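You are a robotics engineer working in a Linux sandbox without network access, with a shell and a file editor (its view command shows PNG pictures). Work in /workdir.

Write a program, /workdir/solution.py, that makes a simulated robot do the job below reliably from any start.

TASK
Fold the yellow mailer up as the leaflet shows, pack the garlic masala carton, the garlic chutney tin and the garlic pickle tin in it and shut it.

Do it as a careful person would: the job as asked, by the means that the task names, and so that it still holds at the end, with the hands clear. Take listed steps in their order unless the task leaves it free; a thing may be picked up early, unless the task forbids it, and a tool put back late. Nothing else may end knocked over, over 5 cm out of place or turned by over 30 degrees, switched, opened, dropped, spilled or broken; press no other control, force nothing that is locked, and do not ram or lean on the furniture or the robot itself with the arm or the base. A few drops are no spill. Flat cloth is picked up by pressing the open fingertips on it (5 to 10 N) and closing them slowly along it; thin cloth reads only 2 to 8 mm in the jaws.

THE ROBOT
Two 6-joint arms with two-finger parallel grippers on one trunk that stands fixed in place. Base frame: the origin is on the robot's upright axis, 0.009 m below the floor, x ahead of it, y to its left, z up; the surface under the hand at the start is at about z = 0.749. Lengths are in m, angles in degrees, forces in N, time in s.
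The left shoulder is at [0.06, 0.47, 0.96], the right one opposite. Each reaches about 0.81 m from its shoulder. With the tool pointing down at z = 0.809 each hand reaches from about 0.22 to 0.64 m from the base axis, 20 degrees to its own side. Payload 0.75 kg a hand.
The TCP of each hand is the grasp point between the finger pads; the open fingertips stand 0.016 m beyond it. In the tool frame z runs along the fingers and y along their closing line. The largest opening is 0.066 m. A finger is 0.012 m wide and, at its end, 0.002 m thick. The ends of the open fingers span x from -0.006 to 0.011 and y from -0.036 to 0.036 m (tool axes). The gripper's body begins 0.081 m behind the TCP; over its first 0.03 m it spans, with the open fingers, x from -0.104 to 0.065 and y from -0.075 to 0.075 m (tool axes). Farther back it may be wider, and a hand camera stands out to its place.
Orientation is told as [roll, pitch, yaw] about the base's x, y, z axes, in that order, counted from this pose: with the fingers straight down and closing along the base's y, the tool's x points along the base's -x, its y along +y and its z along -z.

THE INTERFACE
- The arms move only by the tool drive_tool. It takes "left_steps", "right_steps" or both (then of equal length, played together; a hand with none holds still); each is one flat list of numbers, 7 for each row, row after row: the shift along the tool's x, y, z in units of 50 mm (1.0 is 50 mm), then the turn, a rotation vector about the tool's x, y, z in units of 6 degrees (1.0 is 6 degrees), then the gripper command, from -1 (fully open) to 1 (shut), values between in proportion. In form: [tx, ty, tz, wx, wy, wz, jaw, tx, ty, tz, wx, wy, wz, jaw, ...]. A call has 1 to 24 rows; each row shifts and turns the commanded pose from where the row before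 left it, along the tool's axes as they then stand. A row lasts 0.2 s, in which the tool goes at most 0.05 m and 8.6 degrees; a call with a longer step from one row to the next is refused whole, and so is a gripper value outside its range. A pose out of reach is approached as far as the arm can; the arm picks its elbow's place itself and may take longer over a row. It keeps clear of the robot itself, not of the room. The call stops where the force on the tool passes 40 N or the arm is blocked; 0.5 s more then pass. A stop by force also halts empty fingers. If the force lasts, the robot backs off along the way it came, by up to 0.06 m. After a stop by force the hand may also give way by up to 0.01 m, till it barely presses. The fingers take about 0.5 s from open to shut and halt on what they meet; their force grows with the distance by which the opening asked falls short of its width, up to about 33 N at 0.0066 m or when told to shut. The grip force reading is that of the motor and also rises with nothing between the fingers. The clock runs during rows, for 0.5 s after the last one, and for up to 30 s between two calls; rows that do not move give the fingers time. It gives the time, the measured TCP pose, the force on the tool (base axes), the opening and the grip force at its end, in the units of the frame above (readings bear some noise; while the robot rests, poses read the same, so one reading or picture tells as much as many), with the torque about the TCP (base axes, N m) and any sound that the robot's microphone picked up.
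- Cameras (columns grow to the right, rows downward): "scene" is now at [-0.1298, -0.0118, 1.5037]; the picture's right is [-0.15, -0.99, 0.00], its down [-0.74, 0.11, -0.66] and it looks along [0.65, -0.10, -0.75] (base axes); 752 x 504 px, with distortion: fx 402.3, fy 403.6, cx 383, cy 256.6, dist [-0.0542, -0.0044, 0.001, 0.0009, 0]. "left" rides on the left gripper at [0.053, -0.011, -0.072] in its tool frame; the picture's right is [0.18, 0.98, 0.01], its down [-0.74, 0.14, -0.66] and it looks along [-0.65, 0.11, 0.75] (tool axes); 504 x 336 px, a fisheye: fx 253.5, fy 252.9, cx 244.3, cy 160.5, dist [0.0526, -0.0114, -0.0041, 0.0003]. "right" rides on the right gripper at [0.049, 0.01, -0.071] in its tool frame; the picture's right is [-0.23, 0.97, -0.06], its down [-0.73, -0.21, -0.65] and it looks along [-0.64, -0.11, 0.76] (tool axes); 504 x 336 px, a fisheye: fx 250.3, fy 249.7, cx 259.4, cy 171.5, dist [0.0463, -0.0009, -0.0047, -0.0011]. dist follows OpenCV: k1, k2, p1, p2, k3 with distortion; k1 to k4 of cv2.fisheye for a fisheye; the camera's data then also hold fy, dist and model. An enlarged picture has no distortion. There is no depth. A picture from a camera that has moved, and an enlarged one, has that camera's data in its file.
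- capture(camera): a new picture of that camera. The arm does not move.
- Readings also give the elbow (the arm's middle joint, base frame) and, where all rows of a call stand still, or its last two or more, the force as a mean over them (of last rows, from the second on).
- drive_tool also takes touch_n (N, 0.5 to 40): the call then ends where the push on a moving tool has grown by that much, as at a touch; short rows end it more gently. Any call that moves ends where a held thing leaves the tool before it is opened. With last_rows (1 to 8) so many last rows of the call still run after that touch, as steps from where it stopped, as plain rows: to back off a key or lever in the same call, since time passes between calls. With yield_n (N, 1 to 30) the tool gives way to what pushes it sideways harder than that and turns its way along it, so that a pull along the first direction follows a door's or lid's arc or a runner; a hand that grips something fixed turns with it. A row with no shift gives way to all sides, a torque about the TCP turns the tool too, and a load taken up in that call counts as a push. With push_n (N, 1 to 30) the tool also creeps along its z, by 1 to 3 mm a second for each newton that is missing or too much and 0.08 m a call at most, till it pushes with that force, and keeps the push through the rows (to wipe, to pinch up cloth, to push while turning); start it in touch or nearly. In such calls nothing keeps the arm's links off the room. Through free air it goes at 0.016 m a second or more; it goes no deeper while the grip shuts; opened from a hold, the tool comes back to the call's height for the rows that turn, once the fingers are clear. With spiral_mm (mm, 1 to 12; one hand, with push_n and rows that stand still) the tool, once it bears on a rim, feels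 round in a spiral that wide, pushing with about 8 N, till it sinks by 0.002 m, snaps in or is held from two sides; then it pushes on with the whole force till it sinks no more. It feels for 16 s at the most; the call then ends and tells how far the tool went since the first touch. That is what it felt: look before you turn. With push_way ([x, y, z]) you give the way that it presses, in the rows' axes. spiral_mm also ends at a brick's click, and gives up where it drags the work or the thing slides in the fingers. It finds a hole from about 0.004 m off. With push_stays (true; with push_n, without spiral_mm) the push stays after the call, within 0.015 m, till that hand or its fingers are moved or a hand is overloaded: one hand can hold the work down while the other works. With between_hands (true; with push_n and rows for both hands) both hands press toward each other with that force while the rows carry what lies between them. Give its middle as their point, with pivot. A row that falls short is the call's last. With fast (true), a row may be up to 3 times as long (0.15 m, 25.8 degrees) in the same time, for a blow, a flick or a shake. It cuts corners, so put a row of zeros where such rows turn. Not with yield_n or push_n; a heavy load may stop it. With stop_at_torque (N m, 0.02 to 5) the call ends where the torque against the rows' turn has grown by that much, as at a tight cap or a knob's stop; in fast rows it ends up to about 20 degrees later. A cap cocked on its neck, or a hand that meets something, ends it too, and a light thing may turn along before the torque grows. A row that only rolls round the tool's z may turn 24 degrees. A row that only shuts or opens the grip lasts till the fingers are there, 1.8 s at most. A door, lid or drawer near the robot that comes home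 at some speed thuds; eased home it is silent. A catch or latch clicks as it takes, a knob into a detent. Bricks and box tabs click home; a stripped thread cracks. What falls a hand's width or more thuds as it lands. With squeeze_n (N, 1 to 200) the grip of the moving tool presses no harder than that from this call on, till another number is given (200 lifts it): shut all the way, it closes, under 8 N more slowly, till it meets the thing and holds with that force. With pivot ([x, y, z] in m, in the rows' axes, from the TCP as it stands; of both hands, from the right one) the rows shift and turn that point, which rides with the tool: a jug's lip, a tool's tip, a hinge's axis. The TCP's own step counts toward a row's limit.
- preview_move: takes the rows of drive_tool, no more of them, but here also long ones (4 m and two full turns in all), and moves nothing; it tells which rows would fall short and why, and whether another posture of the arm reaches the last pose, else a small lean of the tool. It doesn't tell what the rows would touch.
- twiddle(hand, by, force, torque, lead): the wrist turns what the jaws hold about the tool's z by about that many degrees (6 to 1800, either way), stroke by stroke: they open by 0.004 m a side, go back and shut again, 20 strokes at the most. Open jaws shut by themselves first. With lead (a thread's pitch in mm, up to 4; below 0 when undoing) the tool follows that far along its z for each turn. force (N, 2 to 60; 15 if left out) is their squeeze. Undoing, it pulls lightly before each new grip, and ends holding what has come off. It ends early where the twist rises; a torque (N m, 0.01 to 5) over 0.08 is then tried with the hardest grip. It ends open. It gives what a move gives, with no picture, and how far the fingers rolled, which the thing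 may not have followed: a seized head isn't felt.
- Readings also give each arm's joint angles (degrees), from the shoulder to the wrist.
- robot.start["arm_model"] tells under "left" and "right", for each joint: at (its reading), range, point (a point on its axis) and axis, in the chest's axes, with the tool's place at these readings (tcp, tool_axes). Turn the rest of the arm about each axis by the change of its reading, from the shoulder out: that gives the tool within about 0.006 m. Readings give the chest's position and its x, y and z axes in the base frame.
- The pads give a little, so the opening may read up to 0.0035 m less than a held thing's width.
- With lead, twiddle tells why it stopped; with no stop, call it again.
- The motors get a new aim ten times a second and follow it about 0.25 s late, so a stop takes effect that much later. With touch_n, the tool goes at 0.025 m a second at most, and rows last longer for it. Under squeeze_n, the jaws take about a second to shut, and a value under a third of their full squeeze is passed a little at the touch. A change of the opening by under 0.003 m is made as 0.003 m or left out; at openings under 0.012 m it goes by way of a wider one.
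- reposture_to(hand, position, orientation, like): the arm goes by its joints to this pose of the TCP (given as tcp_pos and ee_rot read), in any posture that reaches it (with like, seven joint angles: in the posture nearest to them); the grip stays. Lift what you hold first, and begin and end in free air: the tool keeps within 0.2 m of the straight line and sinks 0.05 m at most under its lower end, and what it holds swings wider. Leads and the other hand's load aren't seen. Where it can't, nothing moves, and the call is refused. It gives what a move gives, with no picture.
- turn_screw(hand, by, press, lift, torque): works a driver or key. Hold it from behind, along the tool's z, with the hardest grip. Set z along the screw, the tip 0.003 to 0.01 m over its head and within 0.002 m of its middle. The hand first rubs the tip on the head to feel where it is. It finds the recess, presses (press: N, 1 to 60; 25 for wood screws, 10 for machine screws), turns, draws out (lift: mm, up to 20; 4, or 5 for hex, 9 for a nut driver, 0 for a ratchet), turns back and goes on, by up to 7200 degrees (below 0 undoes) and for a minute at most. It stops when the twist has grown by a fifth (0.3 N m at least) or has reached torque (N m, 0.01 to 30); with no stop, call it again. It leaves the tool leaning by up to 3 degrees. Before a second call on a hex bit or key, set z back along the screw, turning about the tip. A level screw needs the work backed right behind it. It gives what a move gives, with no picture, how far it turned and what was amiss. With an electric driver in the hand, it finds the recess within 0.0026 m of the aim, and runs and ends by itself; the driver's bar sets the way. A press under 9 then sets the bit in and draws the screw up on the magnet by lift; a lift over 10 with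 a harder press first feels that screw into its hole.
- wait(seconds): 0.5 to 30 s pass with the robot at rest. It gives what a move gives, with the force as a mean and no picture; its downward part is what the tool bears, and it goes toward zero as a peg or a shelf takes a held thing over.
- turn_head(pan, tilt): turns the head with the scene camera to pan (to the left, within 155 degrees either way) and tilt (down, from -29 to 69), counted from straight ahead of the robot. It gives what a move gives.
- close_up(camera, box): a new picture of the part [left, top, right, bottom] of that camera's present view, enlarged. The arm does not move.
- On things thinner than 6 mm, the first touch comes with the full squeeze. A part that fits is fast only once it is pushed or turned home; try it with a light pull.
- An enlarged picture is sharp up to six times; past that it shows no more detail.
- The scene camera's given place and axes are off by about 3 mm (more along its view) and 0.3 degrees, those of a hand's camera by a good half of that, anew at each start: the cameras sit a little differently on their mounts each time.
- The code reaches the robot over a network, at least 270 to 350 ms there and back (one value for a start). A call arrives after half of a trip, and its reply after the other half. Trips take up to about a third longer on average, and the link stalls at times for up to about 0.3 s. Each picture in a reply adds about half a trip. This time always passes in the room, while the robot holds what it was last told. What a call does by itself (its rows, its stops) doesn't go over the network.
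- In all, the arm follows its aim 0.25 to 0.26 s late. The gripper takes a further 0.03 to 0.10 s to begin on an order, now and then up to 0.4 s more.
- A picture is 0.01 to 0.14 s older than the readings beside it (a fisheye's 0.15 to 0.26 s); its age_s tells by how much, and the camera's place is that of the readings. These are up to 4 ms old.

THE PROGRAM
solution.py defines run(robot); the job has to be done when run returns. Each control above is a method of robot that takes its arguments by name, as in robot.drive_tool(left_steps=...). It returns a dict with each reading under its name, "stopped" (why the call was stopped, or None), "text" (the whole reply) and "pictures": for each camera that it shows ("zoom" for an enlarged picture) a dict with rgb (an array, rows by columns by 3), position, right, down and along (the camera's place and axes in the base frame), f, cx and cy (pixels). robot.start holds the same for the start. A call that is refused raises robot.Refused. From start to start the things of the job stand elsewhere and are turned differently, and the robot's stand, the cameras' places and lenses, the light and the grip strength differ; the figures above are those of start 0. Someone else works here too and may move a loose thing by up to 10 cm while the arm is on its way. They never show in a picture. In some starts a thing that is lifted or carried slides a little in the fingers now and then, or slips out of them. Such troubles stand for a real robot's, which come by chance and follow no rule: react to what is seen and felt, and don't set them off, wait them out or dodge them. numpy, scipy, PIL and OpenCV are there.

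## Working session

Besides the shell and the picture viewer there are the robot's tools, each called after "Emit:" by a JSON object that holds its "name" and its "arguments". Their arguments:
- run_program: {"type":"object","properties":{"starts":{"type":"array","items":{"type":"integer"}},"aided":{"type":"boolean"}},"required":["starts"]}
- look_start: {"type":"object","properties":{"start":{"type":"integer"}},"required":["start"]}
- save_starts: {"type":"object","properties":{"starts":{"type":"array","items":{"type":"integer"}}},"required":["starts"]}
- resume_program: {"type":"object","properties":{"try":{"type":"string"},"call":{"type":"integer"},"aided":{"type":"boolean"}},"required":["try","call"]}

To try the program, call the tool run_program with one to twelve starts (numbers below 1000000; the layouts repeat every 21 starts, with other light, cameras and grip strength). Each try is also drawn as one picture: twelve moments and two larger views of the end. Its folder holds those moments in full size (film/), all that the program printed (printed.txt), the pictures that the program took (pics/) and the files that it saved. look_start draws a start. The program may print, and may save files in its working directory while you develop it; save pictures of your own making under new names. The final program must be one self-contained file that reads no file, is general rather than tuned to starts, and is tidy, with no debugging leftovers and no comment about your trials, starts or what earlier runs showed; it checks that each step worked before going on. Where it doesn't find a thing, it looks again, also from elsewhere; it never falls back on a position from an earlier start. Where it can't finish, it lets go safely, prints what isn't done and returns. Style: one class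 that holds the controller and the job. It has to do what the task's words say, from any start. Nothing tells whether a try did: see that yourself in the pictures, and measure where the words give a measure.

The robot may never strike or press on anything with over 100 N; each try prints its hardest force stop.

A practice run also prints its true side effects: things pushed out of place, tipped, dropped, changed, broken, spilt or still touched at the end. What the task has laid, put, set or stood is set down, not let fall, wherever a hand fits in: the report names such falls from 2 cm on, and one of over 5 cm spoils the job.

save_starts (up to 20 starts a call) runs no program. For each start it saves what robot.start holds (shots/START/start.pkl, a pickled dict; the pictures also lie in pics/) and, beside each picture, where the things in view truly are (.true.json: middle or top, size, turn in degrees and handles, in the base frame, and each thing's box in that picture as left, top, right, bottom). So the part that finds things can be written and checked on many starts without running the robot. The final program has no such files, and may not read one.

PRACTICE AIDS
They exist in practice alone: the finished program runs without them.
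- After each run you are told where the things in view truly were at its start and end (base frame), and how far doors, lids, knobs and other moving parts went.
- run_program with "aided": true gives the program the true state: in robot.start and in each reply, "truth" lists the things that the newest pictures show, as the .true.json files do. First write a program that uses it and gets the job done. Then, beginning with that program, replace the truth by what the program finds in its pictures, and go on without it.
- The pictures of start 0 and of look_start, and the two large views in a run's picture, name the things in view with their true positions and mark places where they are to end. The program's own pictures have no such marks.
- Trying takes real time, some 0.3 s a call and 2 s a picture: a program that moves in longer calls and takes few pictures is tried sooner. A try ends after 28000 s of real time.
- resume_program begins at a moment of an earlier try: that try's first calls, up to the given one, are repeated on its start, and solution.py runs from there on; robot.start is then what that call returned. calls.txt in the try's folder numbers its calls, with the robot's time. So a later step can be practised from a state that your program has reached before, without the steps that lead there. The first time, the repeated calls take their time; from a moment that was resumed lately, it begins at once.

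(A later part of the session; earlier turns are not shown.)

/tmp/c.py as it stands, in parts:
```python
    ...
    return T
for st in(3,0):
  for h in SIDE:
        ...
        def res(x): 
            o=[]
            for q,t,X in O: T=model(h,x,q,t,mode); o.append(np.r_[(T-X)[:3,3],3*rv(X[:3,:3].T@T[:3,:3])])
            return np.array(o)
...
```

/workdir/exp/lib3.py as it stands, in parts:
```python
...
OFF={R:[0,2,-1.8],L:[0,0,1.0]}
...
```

```bash
cd /workdir && export OMP_NUM_THREADS=1; sed -e "s/for st in(3,0)/for st in(0,)/; s/for mode in(.*):/for mode in('','b'):/" /tmp/c.py > /tmp/c2.py; cat >> /tmp/c2.py <<'E'
    np.set_printoptions(precision=1)
    for (q,t,X),e in zip(O,res(x)): print(q.round().astype(int),e)
E
python /tmp/c2.py | sed 's/  */ /g'
```

```text
0 left 26
 1.53 t [-1.03 0.2 2.34] d [0. 0. 0.]
b 1.28 t [-0.5 0.67 0.82] d [-3.36 -2.58 -1.19] [-11.01 -12.33 -1.01]
[ 65 43 37 0 101 65] [-2.4 -6.8 1.4 0.1 0.1 -5. ]
[45 41 84 3 28 27] [-1.8 -1.1 -0.6 -1.1 -1.3 -4. ]
[ 37 58 49 28 85 -24] [-3. -2.1 -0.6 0.1 -2.6 -3.7]
[ 42 54 50 17 92 -21] [-3.8 -2.2 0. 1.1 -2.1 -4.1]
[ 41 48 55 18 39 -114] [-1.4 1.4 -0.6 -0.7 3.3 -3.7]
[ 38 58 44 15 74 -125] [0.6 0.6 0.5 0.6 0.6 0.1]
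[ 47 26 97 -1 39 -74] [-0.4 0.5 0.3 0.2 0.3 0. ]
[ 45 36 77 -4 38 -13] [1.3 1.1 1.2 1.1 0.3 0.5]
[ 45 37 85 -11 35 -30] [ 0.7 -0.1 -0.2 0.6 -0. 0.2]
[ 38 49 69 34 48 -114] [ 0.3 -0.1 0.3 0.5 0.5 0.1]
[ 34 46 66 47 74 -103] [ 0. -0.3 0.7 0.6 0.6 0.3]
[ 35 62 43 45 64 -113] [ 1.1 -1.4 0.6 1.1 0.3 0.5]
[44 55 51 28 72 -5] [ 0.2 0.1 -0.4 0.1 -0. 0.1]
[ 41 58 38 29 56 -10] [-0.7 -0.2 2.2 -0.1 0.1 -0.6]
[ 40 54 60 25 77 -86] [-0.1 0.4 -0. 0.1 0.6 0.1]
[ 40 49 72 38 66 -98] [-0.3 0.2 -0.3 0.4 0.5 0.2]
[ 43 52 40 14 75 -43] [ 0.2 0.1 -0.3 0.4 -0.4 0.2]
[ 40 47 63 11 36 -21] [ 2.3 -0.4 -1.5 1.4 -1. 0.5]
[30 64 37 47 77 13] [ 0.5 0.3 -0.9 0.9 0.1 0.4]
[ 34 46 73 42 67 -28] [-0.1 0.1 -0.4 0. 0. 0.2]
[49 40 73 -6 49 37] [ 0.9 0.5 -0.1 0.5 -0.2 0.4]
[ 33 35 90 68 42 -13] [0.2 0.7 0.4 0.6 0.5 0.1]
[45 31 91 1 33 -4] [0. 0.7 1.1 0.2 0.5 0.6]
[ 32 41 75 44 58 -73] [ 0.6 0.1 -0.3 0.5 0. 0.2]
[ 45 19 102 17 36 -96] [-0.6 0.5 -0. 0.4 0.2 0.3]
[ 28 48 72 56 66 -67] [ 0.8 -0.5 -1. 0.6 0.1 0.6]
0 right 26
 1.76 t [ 1.7 -0.3 -2.1] d [0. 0. 0.]
b 1.66 t [ 1.5 0.2 -1. ] d [-0.1 -1.5 2.5] [ 6.9 -5.4 -0.8]
[ 19 20 120 -26 23 -75] [ 8.6 -0.7 0. 1.7 -2.5 -4.4]
[ 28 18 108 8 52 -65] [ 7.1 -3. 1. -0.6 -0.9 -4.9]
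[ 3 17 107 36 64 -51] [ 8.1 -2.4 -1.1 -1.6 1.6 -4.1]
[ 8 29 101 15 68 -88] [ 8.9 -2.8 -0.1 -0.4 1. -4.4]
[ 22 22 98 19 68 -26] [ 0.4 0.2 0.4 -0.3 -0.6 0.1]
[ 19 -15 151 81 23 -102] [-0.9 0.3 -0. -0.2 0.2 0.3]
[ 31 11 114 -13 43 -64] [ 0.3 0.2 1. 0.3 -0.7 0.3]
[ 46 -14 143 -27 43 35] [-0.4 0.6 1. -0.6 -0.4 0. ]
[ 16 8 123 17 57 -69] [-0.9 0.4 0.4 0.1 -0.4 0. ]
[ 15 15 112 25 37 -43] [ 0.5 -0.3 -1. -0.4 -0.7 -0.1]
[ 3 12 128 57 45 -92] [-1.1 0.1 -0.2 -0. 0.1 0.3]
[ 11 17 128 57 34 -118] [-1. 0.5 0. -0.1 -0.1 0.2]
[ 13 17 105 29 63 -139] [-0.3 0. 0.4 0.5 -0. 0.3]
[ 10 31 96 37 71 -23] [-0.1 0.1 -0.3 -0.4 -0.3 -0.1]
[ 11 24 95 27 70 -79] [-0. -0.4 -0. 0.1 -0.4 0.3]
[ 3 1 139 65 57 -141] [-2. 1.3 -0.3 0.5 -0.2 0.4]
[ 6 0 143 62 35 -120] [-1.8 0.2 -0. -0.2 -0. 0.3]
[ 22 9 110 2 45 -38] [ 0.7 -0.3 0.3 -0.3 -0.7 0.3]
[ 3 6 125 41 55 -94] [-1. -0.2 -0.1 -0.1 -0. 0.3]
[ 8 20 111 50 51 -98] [ 0.4 0.5 -0.2 -0.2 -0.2 0.3]
[ 22 23 104 14 61 21] [ 0.6 0.1 0.5 -1. 0.4 -0.2]
[ 1 22 100 31 64 -116] [-0.8 -0.1 -0.4 0.3 -0.3 0.5]
[ 13 23 105 31 60 -52] [ 0.7 0.3 0.1 -0.3 -0.1 -0.2]
[ 7 23 113 68 46 -51] [ 0.3 -0.3 -1.9 -0.8 -0.4 -0.1]
[ 13 6 129 67 41 -150] [-0.9 0.1 0.5 0.3 -0. 0.4]
[ 2 23 120 67 39 -85] [ 0. 0.7 -0.8 -0.3 0.2 0.3]
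```

```bash
cd /workdir
sed -n '/^def s4/,$p' exp/e15.py; cat exp/e16.py; cat runs/042_start3/printed.txt runs/044_start3/printed.txt runs/046_start3/printed.txt | cut -c1-130; ls src
```

```text
def s4(b,h=R):
    g=OTHER[h]; b.move({g:[b.by(g,(0,0,12)),b.by(g,(0,0,90))]},step=20); b.sync(); gather(b,g); b.sync()
def stroke(b,h,last,keys):
    last=np.array(last)
    for k in keys:
        b.move({h:[lead(b,h,*(last+(k-last)*f)) for f in (.33,.67,1)]},step=6); last=np.array(k); b.rep(f'{last.round()}',1)
def s5(b,h=R):
    o=b.ang[h]['o']; u=b.ang[h]['t']+b.ang[h]['i']
    T=lead(b,h,o,u,0); b.move({h:[up(b,h,T,(0,40,50)),up(b,h,T,(0,25,0))]},free=True)
    stroke(b,h,(o,u,0),((o,u,0),(72,48,1),(84,68,1.5),(88,88,2),(89,105,3),(90,125,3),(90,145,2)))
def s6(b,h=R):
    stroke(b,h,(90,145,2),((90,155,1),(90,163,0),(90,171,0)))
    b.move({h:b.at(h,pose([-10,94.7,15],rot('y',-11))@hand([0,0,0]))},still=3,squeeze_n=200); b.rep('shut',1)
def s7(b,h=R): b.move({h:b.by(h,gap=26)},still=2); b.rep('open',1)
STEPS=[s4,s5,s6,s7]
def s8(b,h=R):
    print([k for k in b.r.start if not k.startswith(('left_','right_'))],[l for l in b.r.start['text'].split('\n') if 'sound' in l or 'click' in l or 'hear' in l])
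    g=OTHER[h]; b.move({h:b.by(h,gap=26)},still=2); b.move({h:b.by(h,(0,0,70))},step=12); b.rep('up',0); b.park(h); b.rep('away',1)
    b.move({g:b.by(g,(0,0,25))},step=10); b.rep('let go',0); b.park(g); b.sync()
    c=b.cam; d=(b.M@[0,-85,25,1])[:3]/1e3-c['position']; u=c['cx']+c['f']*(d@c['right'])/(d@c['along']); v=c['cy']+c['f']*(d@c['down'])/(d@c['along'])
    b.r.close_up(camera='scene',box=[int(u-60),int(v-40),int(u+60),int(v+40)]); b.wait(20); b.rep('later',1)
STEPS=[s8]
def tell(b,tag,h=R,pic=0):
    k=[(k,v) for k,v in b.last.items() if not k.startswith(('left_','right_','clock','chest','head pan','truth','pictures','text')) and v]
    b.rep(tag,pic,[h]); print('    ',[b.ang[h][k] for k in 'oti'],b.last[h+'_ft_force'],b.last[h+'_grasp_force'],k)
def s9(b,h=R):
    g=OTHER[h]; at=lambda z,gap=0,N=0,y=94.7:b.at(h,pose([-14,y,z],rot('y',-14))@hand([0,0,0]),gap,(0,0,-N))
    b.move({h:at(24,20)},still=1); tell(b,'open')
    b.move({h:at(24)},still=6,squeeze_n=5); tell(b,'sq5')
    b.move({h:at(14,0,10)},step=2); tell(b,'down')
    b.move({h:at(14,20)},still=1); b.move({h:at(24,20)}); tell(b,'open')
    b.move({h:at(24)},still=6,squeeze_n=12); tell(b,'sq12')
    b.move({h:at(14,0,20)},step=2); tell(b,'down')
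    b.move({h:at(18,0)},step=2); b.move({h:at(18,24)},still=1,squeeze_n=200); b.move({h:at(80,24)}); tell(b,'up')
    b.move({h:at(80)},free=True); b.move({h:at(68)},step=3)
    for N in (5,10,15,20): b.move({h:at(66-N/5,0,N)},step=2); tell(b,f'ridge{N}')
    b.move({h:at(80)},step=5); tell(b,'off',pic=1)
STEPS=[s9]
def up(b,h,T,d): return (pose((b.M[:3,:3]*[1,SIDE[h],1])@d)@T[0],*T[1:])
def lead(b,h,o,u,N,r=42,x=-10,lean=8):
    t=min(90,u*.85); A=dict(o=o,t=t,i=u-t); th=o+u; T=frame('i',A); tilt=np.interp(th,(90,150,180,215),(30,26,24,0))
    if th<73: p=(T@[x,228,-1.5,1])[:3]+[0,1-(60-r)*cs(73),-(60-r)*sn(73)]
    else: p=(T@[x,168+r,-2,1])[:3]
    gap=np.clip((p[2]-4)/sn(42),0,56) if th<180 else min(56,(102-p[1])/cs(tilt))
    F=np.array([0,-sn(max(th,73)),cs(max(th,73))])*N*[1,th<180,1]; b.set(h,**A)
    return b.at(h,pose(p,rot('y',-lean))@hand([0,0,0],tilt)@pose([0,gap/2,0]),gap,F)
def s3(b,h=R):
    g=OTHER[h]; H=b.local(g,b.want[g]); b.move({h:[b.by(h,(0,0,60)),b.by(h,(0,150,60))],g:b.at(g,H,40,(0,0,-10))}); b.sync()
    if DRY: b.set(h,o=0,t=43,i=0)
    b.pinch(h,'i',(-5,210),100,1,back=45); b.rep('pinched',0); b.turn(h,dict(o=45,t=30)); b.rep('45',0); b.turn(h,dict(o=95,t=5)); b.rep('90',1); b.wait(10); b.rep('held'); b.turn(h,dict(o=55,t=20)); b.release(h,back=35,then=(0,0,5)); b.sync()
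def s3b(b,h=R):
    g=OTHER[h]; H=b.local(g,b.want[g]); o=b.ang[h]['o']; u=b.ang[h]['t']+b.ang[h]['i']
    T=lead(b,h,o,u,0); b.move({h:[up(b,h,T,(0,40,50)),up(b,h,T,(0,25,0))]},free=True); last=np.array([o,u,0])
    for k in ((o,u,0),(75,40,1),(88,60,2),(90,80,2.5),(90,100,3)):
        b.move({h:[lead(b,h,*(last+(k-last)*f)) for f in (.33,.67,1)],g:b.at(g,H,40,(0,-.6*k[2]*sn(k[0]+k[1]),-10))},step=8); last=np.array(k); b.rep(f'{k}',1)
def s4(b,h=R):
    g=OTHER[h]; b.move({g:[b.by(g,(0,0,12)),b.by(g,(0,10,90)),b.by(g,(0,110,110))]},step=20); b.rep('free',0); last=np.array((90,100,4))
    for k in ((90,125,4),(90,150,3),(90,170,0)):
        b.move({h:[lead(b,h,*(last+(k-last)*f)) for f in (.33,.67,1)]},step=6); last=np.array(k); b.rep(f'{k}',1)
    b.move({h:b.at(h,pose([-10,94.7,20],rot('y',-8))@hand([0,0,0]))},still=3,squeeze_n=200); b.rep('shut',1); print(b.last['text'][-200:])
    b.move({h:b.by(h,gap=30)},still=2); b.rep('open',1)
STEPS=[s3,s3b,s4]
def s5(b,h=R):
    at=lambda z,g,dy=0:b.at(h,pose([-10,101-g/2+dy,z],rot('y',-8))@hand([0,0,0]),g)
    b.move({h:[at(38,30),at(40,40)]},step=4); b.rep('eased',0,[h])
    for z,g in((34,40),(28,38),(24,32),(20,26),(17,20),(15,14)):
        b.move({h:at(z,g,1)},step=3,still=1); b.rep(f'{z},{g}',0,[h])
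    b.move({h:at(15,0,-6)},step=3,still=3); b.rep('shut',1,[h])
    b.move({h:b.by(h,gap=36)},still=2); b.rep('open',0,[h]); b.move({h:[b.by(h,(0,0,70)),b.by(h,(0,100,90))]}); b.rep('up',1)
STEPS=[s5]
def tell(b,tag,h=R,pic=0):
    z=b.last.get('heard'); b.rep(tag,pic,[h]); print('    ',[b.ang[h][k] for k in 'otibf'],z or '')
def s5(b,h=R):
    at=lambda z,g,dy=0:b.at(h,pose([-10,101-g/2+dy,z],rot('y',-12))@hand([0,0,0]),g)
    b.move({h:[at(38,30),at(40,40)]},step=4)
    for z,g in((34,40),(28,38),(24,32),(22,26),(22,20),(22,14)): b.move({h:at(z,g,1)},step=3,still=1)
    at=lambda z,gap=0,N=0,y=94.7:b.at(h,pose([-10,y,z],rot('y',-12))@hand([0,0,0]),gap,(0,0,-N))
    b.move({h:at(24)},still=3); tell(b,'shut')
    for z,N in((14,10),(12,18)): b.move({h:at(z,0,N)},step=2); tell(b,f'down{N}')
    for y in(3,-3,3): b.move({h:at(14,0,14,94.7+y)},step=2); tell(b,f'wig')
    b.move({h:at(20,0)},step=2); b.move({h:at(20,24)},still=1); tell(b,'open',pic=1)
    if b.ang[h]['t']+b.ang[h]['i']<176: return
    b.move({h:at(80,24)}); b.sync(); b.move({h:at(80)},free=True); b.move({h:at(68)},step=3)
    for N in (10,20): b.move({h:at(66-N/5,0,N)},step=2); tell(b,f'ridge{N}')
    b.move({h:at(80)},step=5); tell(b,'off',pic=1)
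STEPS=[s5]
sync M[0 2 0] y0
on #251 l[1 -1 2] w62.4 M[0 0 0] y0
gather #252 l[1 -1 3] w48.9 M[0 0 0] y0 b81 f84
gather #254 l[0 -3 5] w37.7 M[0 0 0] y0 b86 f86 Lbe82 Lfe86
sync M[0 0 0] y0
MARK s4 255
[50. 32. 0.] #258 l[0 -3 5] w37.7 r[-1 0 -1] w61.9 M[0 0 0] y0 Rbe83 Ro46 Rt39
[72 48 1] #260 l[1 -3 5] w37.7 r[-2 -1 -1] w61.9 M[0 0 0] y0 Rbe87 Rfe87 Ri2 Ro70 Rt52
[84. 68. 2.] #262 l[1 -3 5] w37.7 r[-2 1 -2] w61.9 M[0 0 0] y0 Ri4 Ro82 Rt69
[88 88 2] #264 l[1 -3 5] w37.7 r[-2 2 -2] w58.0 M[0 0 0] y0 Rbe89 Rfe89 Ri7 Ro89 Rt84
[89 105 3] #266 l[1 -3 5] w37.7 r[-2 2 -2] w58.0 M[0 0 0] y0 Ri11 Rt99
[90 125 3] #268 l[1 -3 5] w37.7 r[-2 0 -2] w52.3 M[0 0 0] y0 Ri28
[90 145 2] #270 l[1 -4 5] w37.7 r[-2 -2 -1] w39.8 M[0 0 0] y0 Ri45
MARK s5 270
[90 155 1] #272 l[1 -4 5] w37.7 r[-2 -3 -1] w30.7 M[0 0 0] y0 Ri55
[90 163 0] #274 l[1 -4 5] w37.7 r[-1 -4 -1] w26.8 M[0 0 0] y0 Ri61
[90 171 0] #276 l[1 -4 5] w37.7 r[-1 -5 1] w22.1 M[0 0 0] y0 Ri77 Rt88
shut #278 l[1 -4 5] w37.7 r[-1 -2 3] w8.3 M[1 0 0] y0 Ri109 Rt71
MARK s6 278
open #280 l[1 -4 5] w37.7 r[0 -2 3] w26.3 M[1 0 0] y0
MARK s7 280
open #279 r[-1 -1 -2] w20.3 M[1 0 0] y0
     [89.8, 69.5, 109.2] [5.3, 11.2, -5.8] 0.1 [("right joints allow a turn about the tool's z of", [100.0, -250.0])]
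sq5 #280 r[-1 -1 -1] w9.1 M[0 -1 1] y0
     [89.9, 70.6, 109.4] [5.0, 9.5, -1.7] 5.8 [("right joints allow a turn about the tool's z of", [100.0, -250.0])]
  ! ['heard: click, click']
down #281 r[-2 -1 4] w8.3 M[0 -1 0] y0 Ri100 Rt81
     [89.8, 80.8, 99.6] [-3.1, -6.1, 23.1] 24.4 [("right joints allow a turn about the tool's z of", [100.0, -250.0]), ('heard', '
open #283 r[-4 2 -4] w20.0 M[0 -1 1] y0
     [89.6, 81.6, 97.7] [0.6, 0.8, -6.1] 0.0 [("right joints allow a turn about the tool's z of", [100.0, -250.0])]
sq12 #284 r[-4 0 -1] w8.6 M[1 -1 1] y0
     [89.7, 81.9, 98.4] [1.3, 1.0, 0.9] 21.4 [("right joints allow a turn about the tool's z of", [100.0, -250.0])]
down #285 r[-4 -1 5] w8.6 M[1 -1 0] y0
     [89.9, 82.6, 97.8] [-3.1, -6.5, 34.3] 22.3 [("right joints allow a turn about the tool's z of", [100.0, -160.0])]
up #288 r[-3 -1 -2] w24.4 M[1 -1 1] y0 Ri96 Rt83
     [89.6, 83.1, 96.2] [-0.6, 0.5, -5.8] 0.1 [("right joints allow a turn about the tool's z of", [100.0, -240.0])]
ridge5 #291 r[-1 -1 2] w0.0 M[1 -1 0] y0 Lfe84
     [90.4, 83.1, 96.2] [-2.2, -7.0, 14.4] 23.0 [("right joints allow a turn about the tool's z of", [100.0, -240.0])]
ridge10 #292 r[-1 -1 3] w0.0 M[1 -1 0] y0
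     [90.4, 84.7, 94.6] [0.3, -0.7, 20.9] 22.4 [("right joints allow a turn about the tool's z of", [100.0, -240.0])]
ridge15 #293 r[-1 -1 4] w0.0 M[1 -1 0] y0 Ri91 Rt90
     [90.2, 89.8, 90.6] [1.8, 1.1, 26.5] 22.3 [("right joints allow a turn about the tool's z of", [100.0, -240.0])]
ridge20 #294 r[-1 -1 4] w0.0 M[1 -1 0] y0 Ri88 Rt93
     [90.3, 92.9, 87.5] [3.3, 1.9, 31.1] 23.0 [("right joints allow a turn about the tool's z of", [100.0, -240.0])]
off #296 r[-1 0 -1] w0.0 M[1 -2 0] y0
     [89.5, 92.9, 86.4] [1.9, 3.4, -5.9] 22.5 [("right joints allow a turn about the tool's z of", [100.0, -240.0])]
MARK s9 296
sync M[ 6 -3 0] y2 Lbe77 Lfe72
sync M[0 0 0] y0
land -1.0 #310 l[3 -3 3] w0.0 M[0 0 0] y0
push #311 l[3 2 1] w0.0 M[0 0 0] y0
lift #314 l[2 -1 1] w0.0 M[0 -1 0] y0 Li16 Lt60
sync M[ 0 -1 0] y0 Li4 Lt28
open #320 l[-2 1 -2] w40.0 M[0 0 0] y0
pinched #322 l[-1 1 -3] w1.8 r[-1 1 -1] w27.8 M[0 0 0] y0 Li10 Lt36
45 #323 l[-3 9 -9] w1.8 r[-1 1 1] w28.1 M[-1 0 4] y1 t2 Lfe74 Li6 Lo28 Lt45
90 #325 l[-3 4 -4] w1.8 r[-1 1 -1] w27.8 M[-1 0 0] y1 Li-2 Lo87 Lt18
sync M[-1 0 0] y1 Li3 Lt23
MARK a1 331
sync M[-2 -2 1] y0
[55. 25. 0.] #337 l[0 1 -1] w61.6 M[0 0 0] y0 Lfe85 Lo53 Lt28
[72 48 1] #338 l[-1 1 -2] w61.6 M[0 0 0] y0 Lfe88 Li6 Lo77 Lt34
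[84. 68. 2.] #339 l[-2 0 -2] w61.9 M[0 0 0] y0 Lbe90 Li10 Lo90 Lt49
[88 88 2] #340 l[-1 4 -4] w58.5 M[0 0 0] y0 Li14 Lt75
[89 105 3] #341 l[-1 3 -4] w58.8 M[0 0 0] y0 Lt95
[90 125 3] #342 l[-1 1 -2] w52.0 M[0 0 0] y0 Li26 Lt99
[90 145 2] #343 l[-1 -2 1] w40.3 M[0 -1 0] y0 Li42
[90 168 0] #344 l[0 -4 4] w23.9 M[1 -2 0] y0 Li62
shut #345 l[0 -6 4] w19.8 M[1 -2 0] y0 Li77 Lt88
down #346 l[1 -5 10] w17.2 M[1 -2 0] y0 Li89 Lt79
open #349 l[0 -1 3] w26.5 M[1 -2 0] y0 Li100
sync M[ 1 -2 0] y0
  ! ['heard: click, click']
ridge #353 l[0 1 2] w0.0 M[0 0 0] y0 Li93 Lt86
sync M[-4 1 0] y1
end #356 l[-1 -1 1] w0.0 r[1 2 1] w39.8 M[0 0 0] y0
MARK a2 356
```

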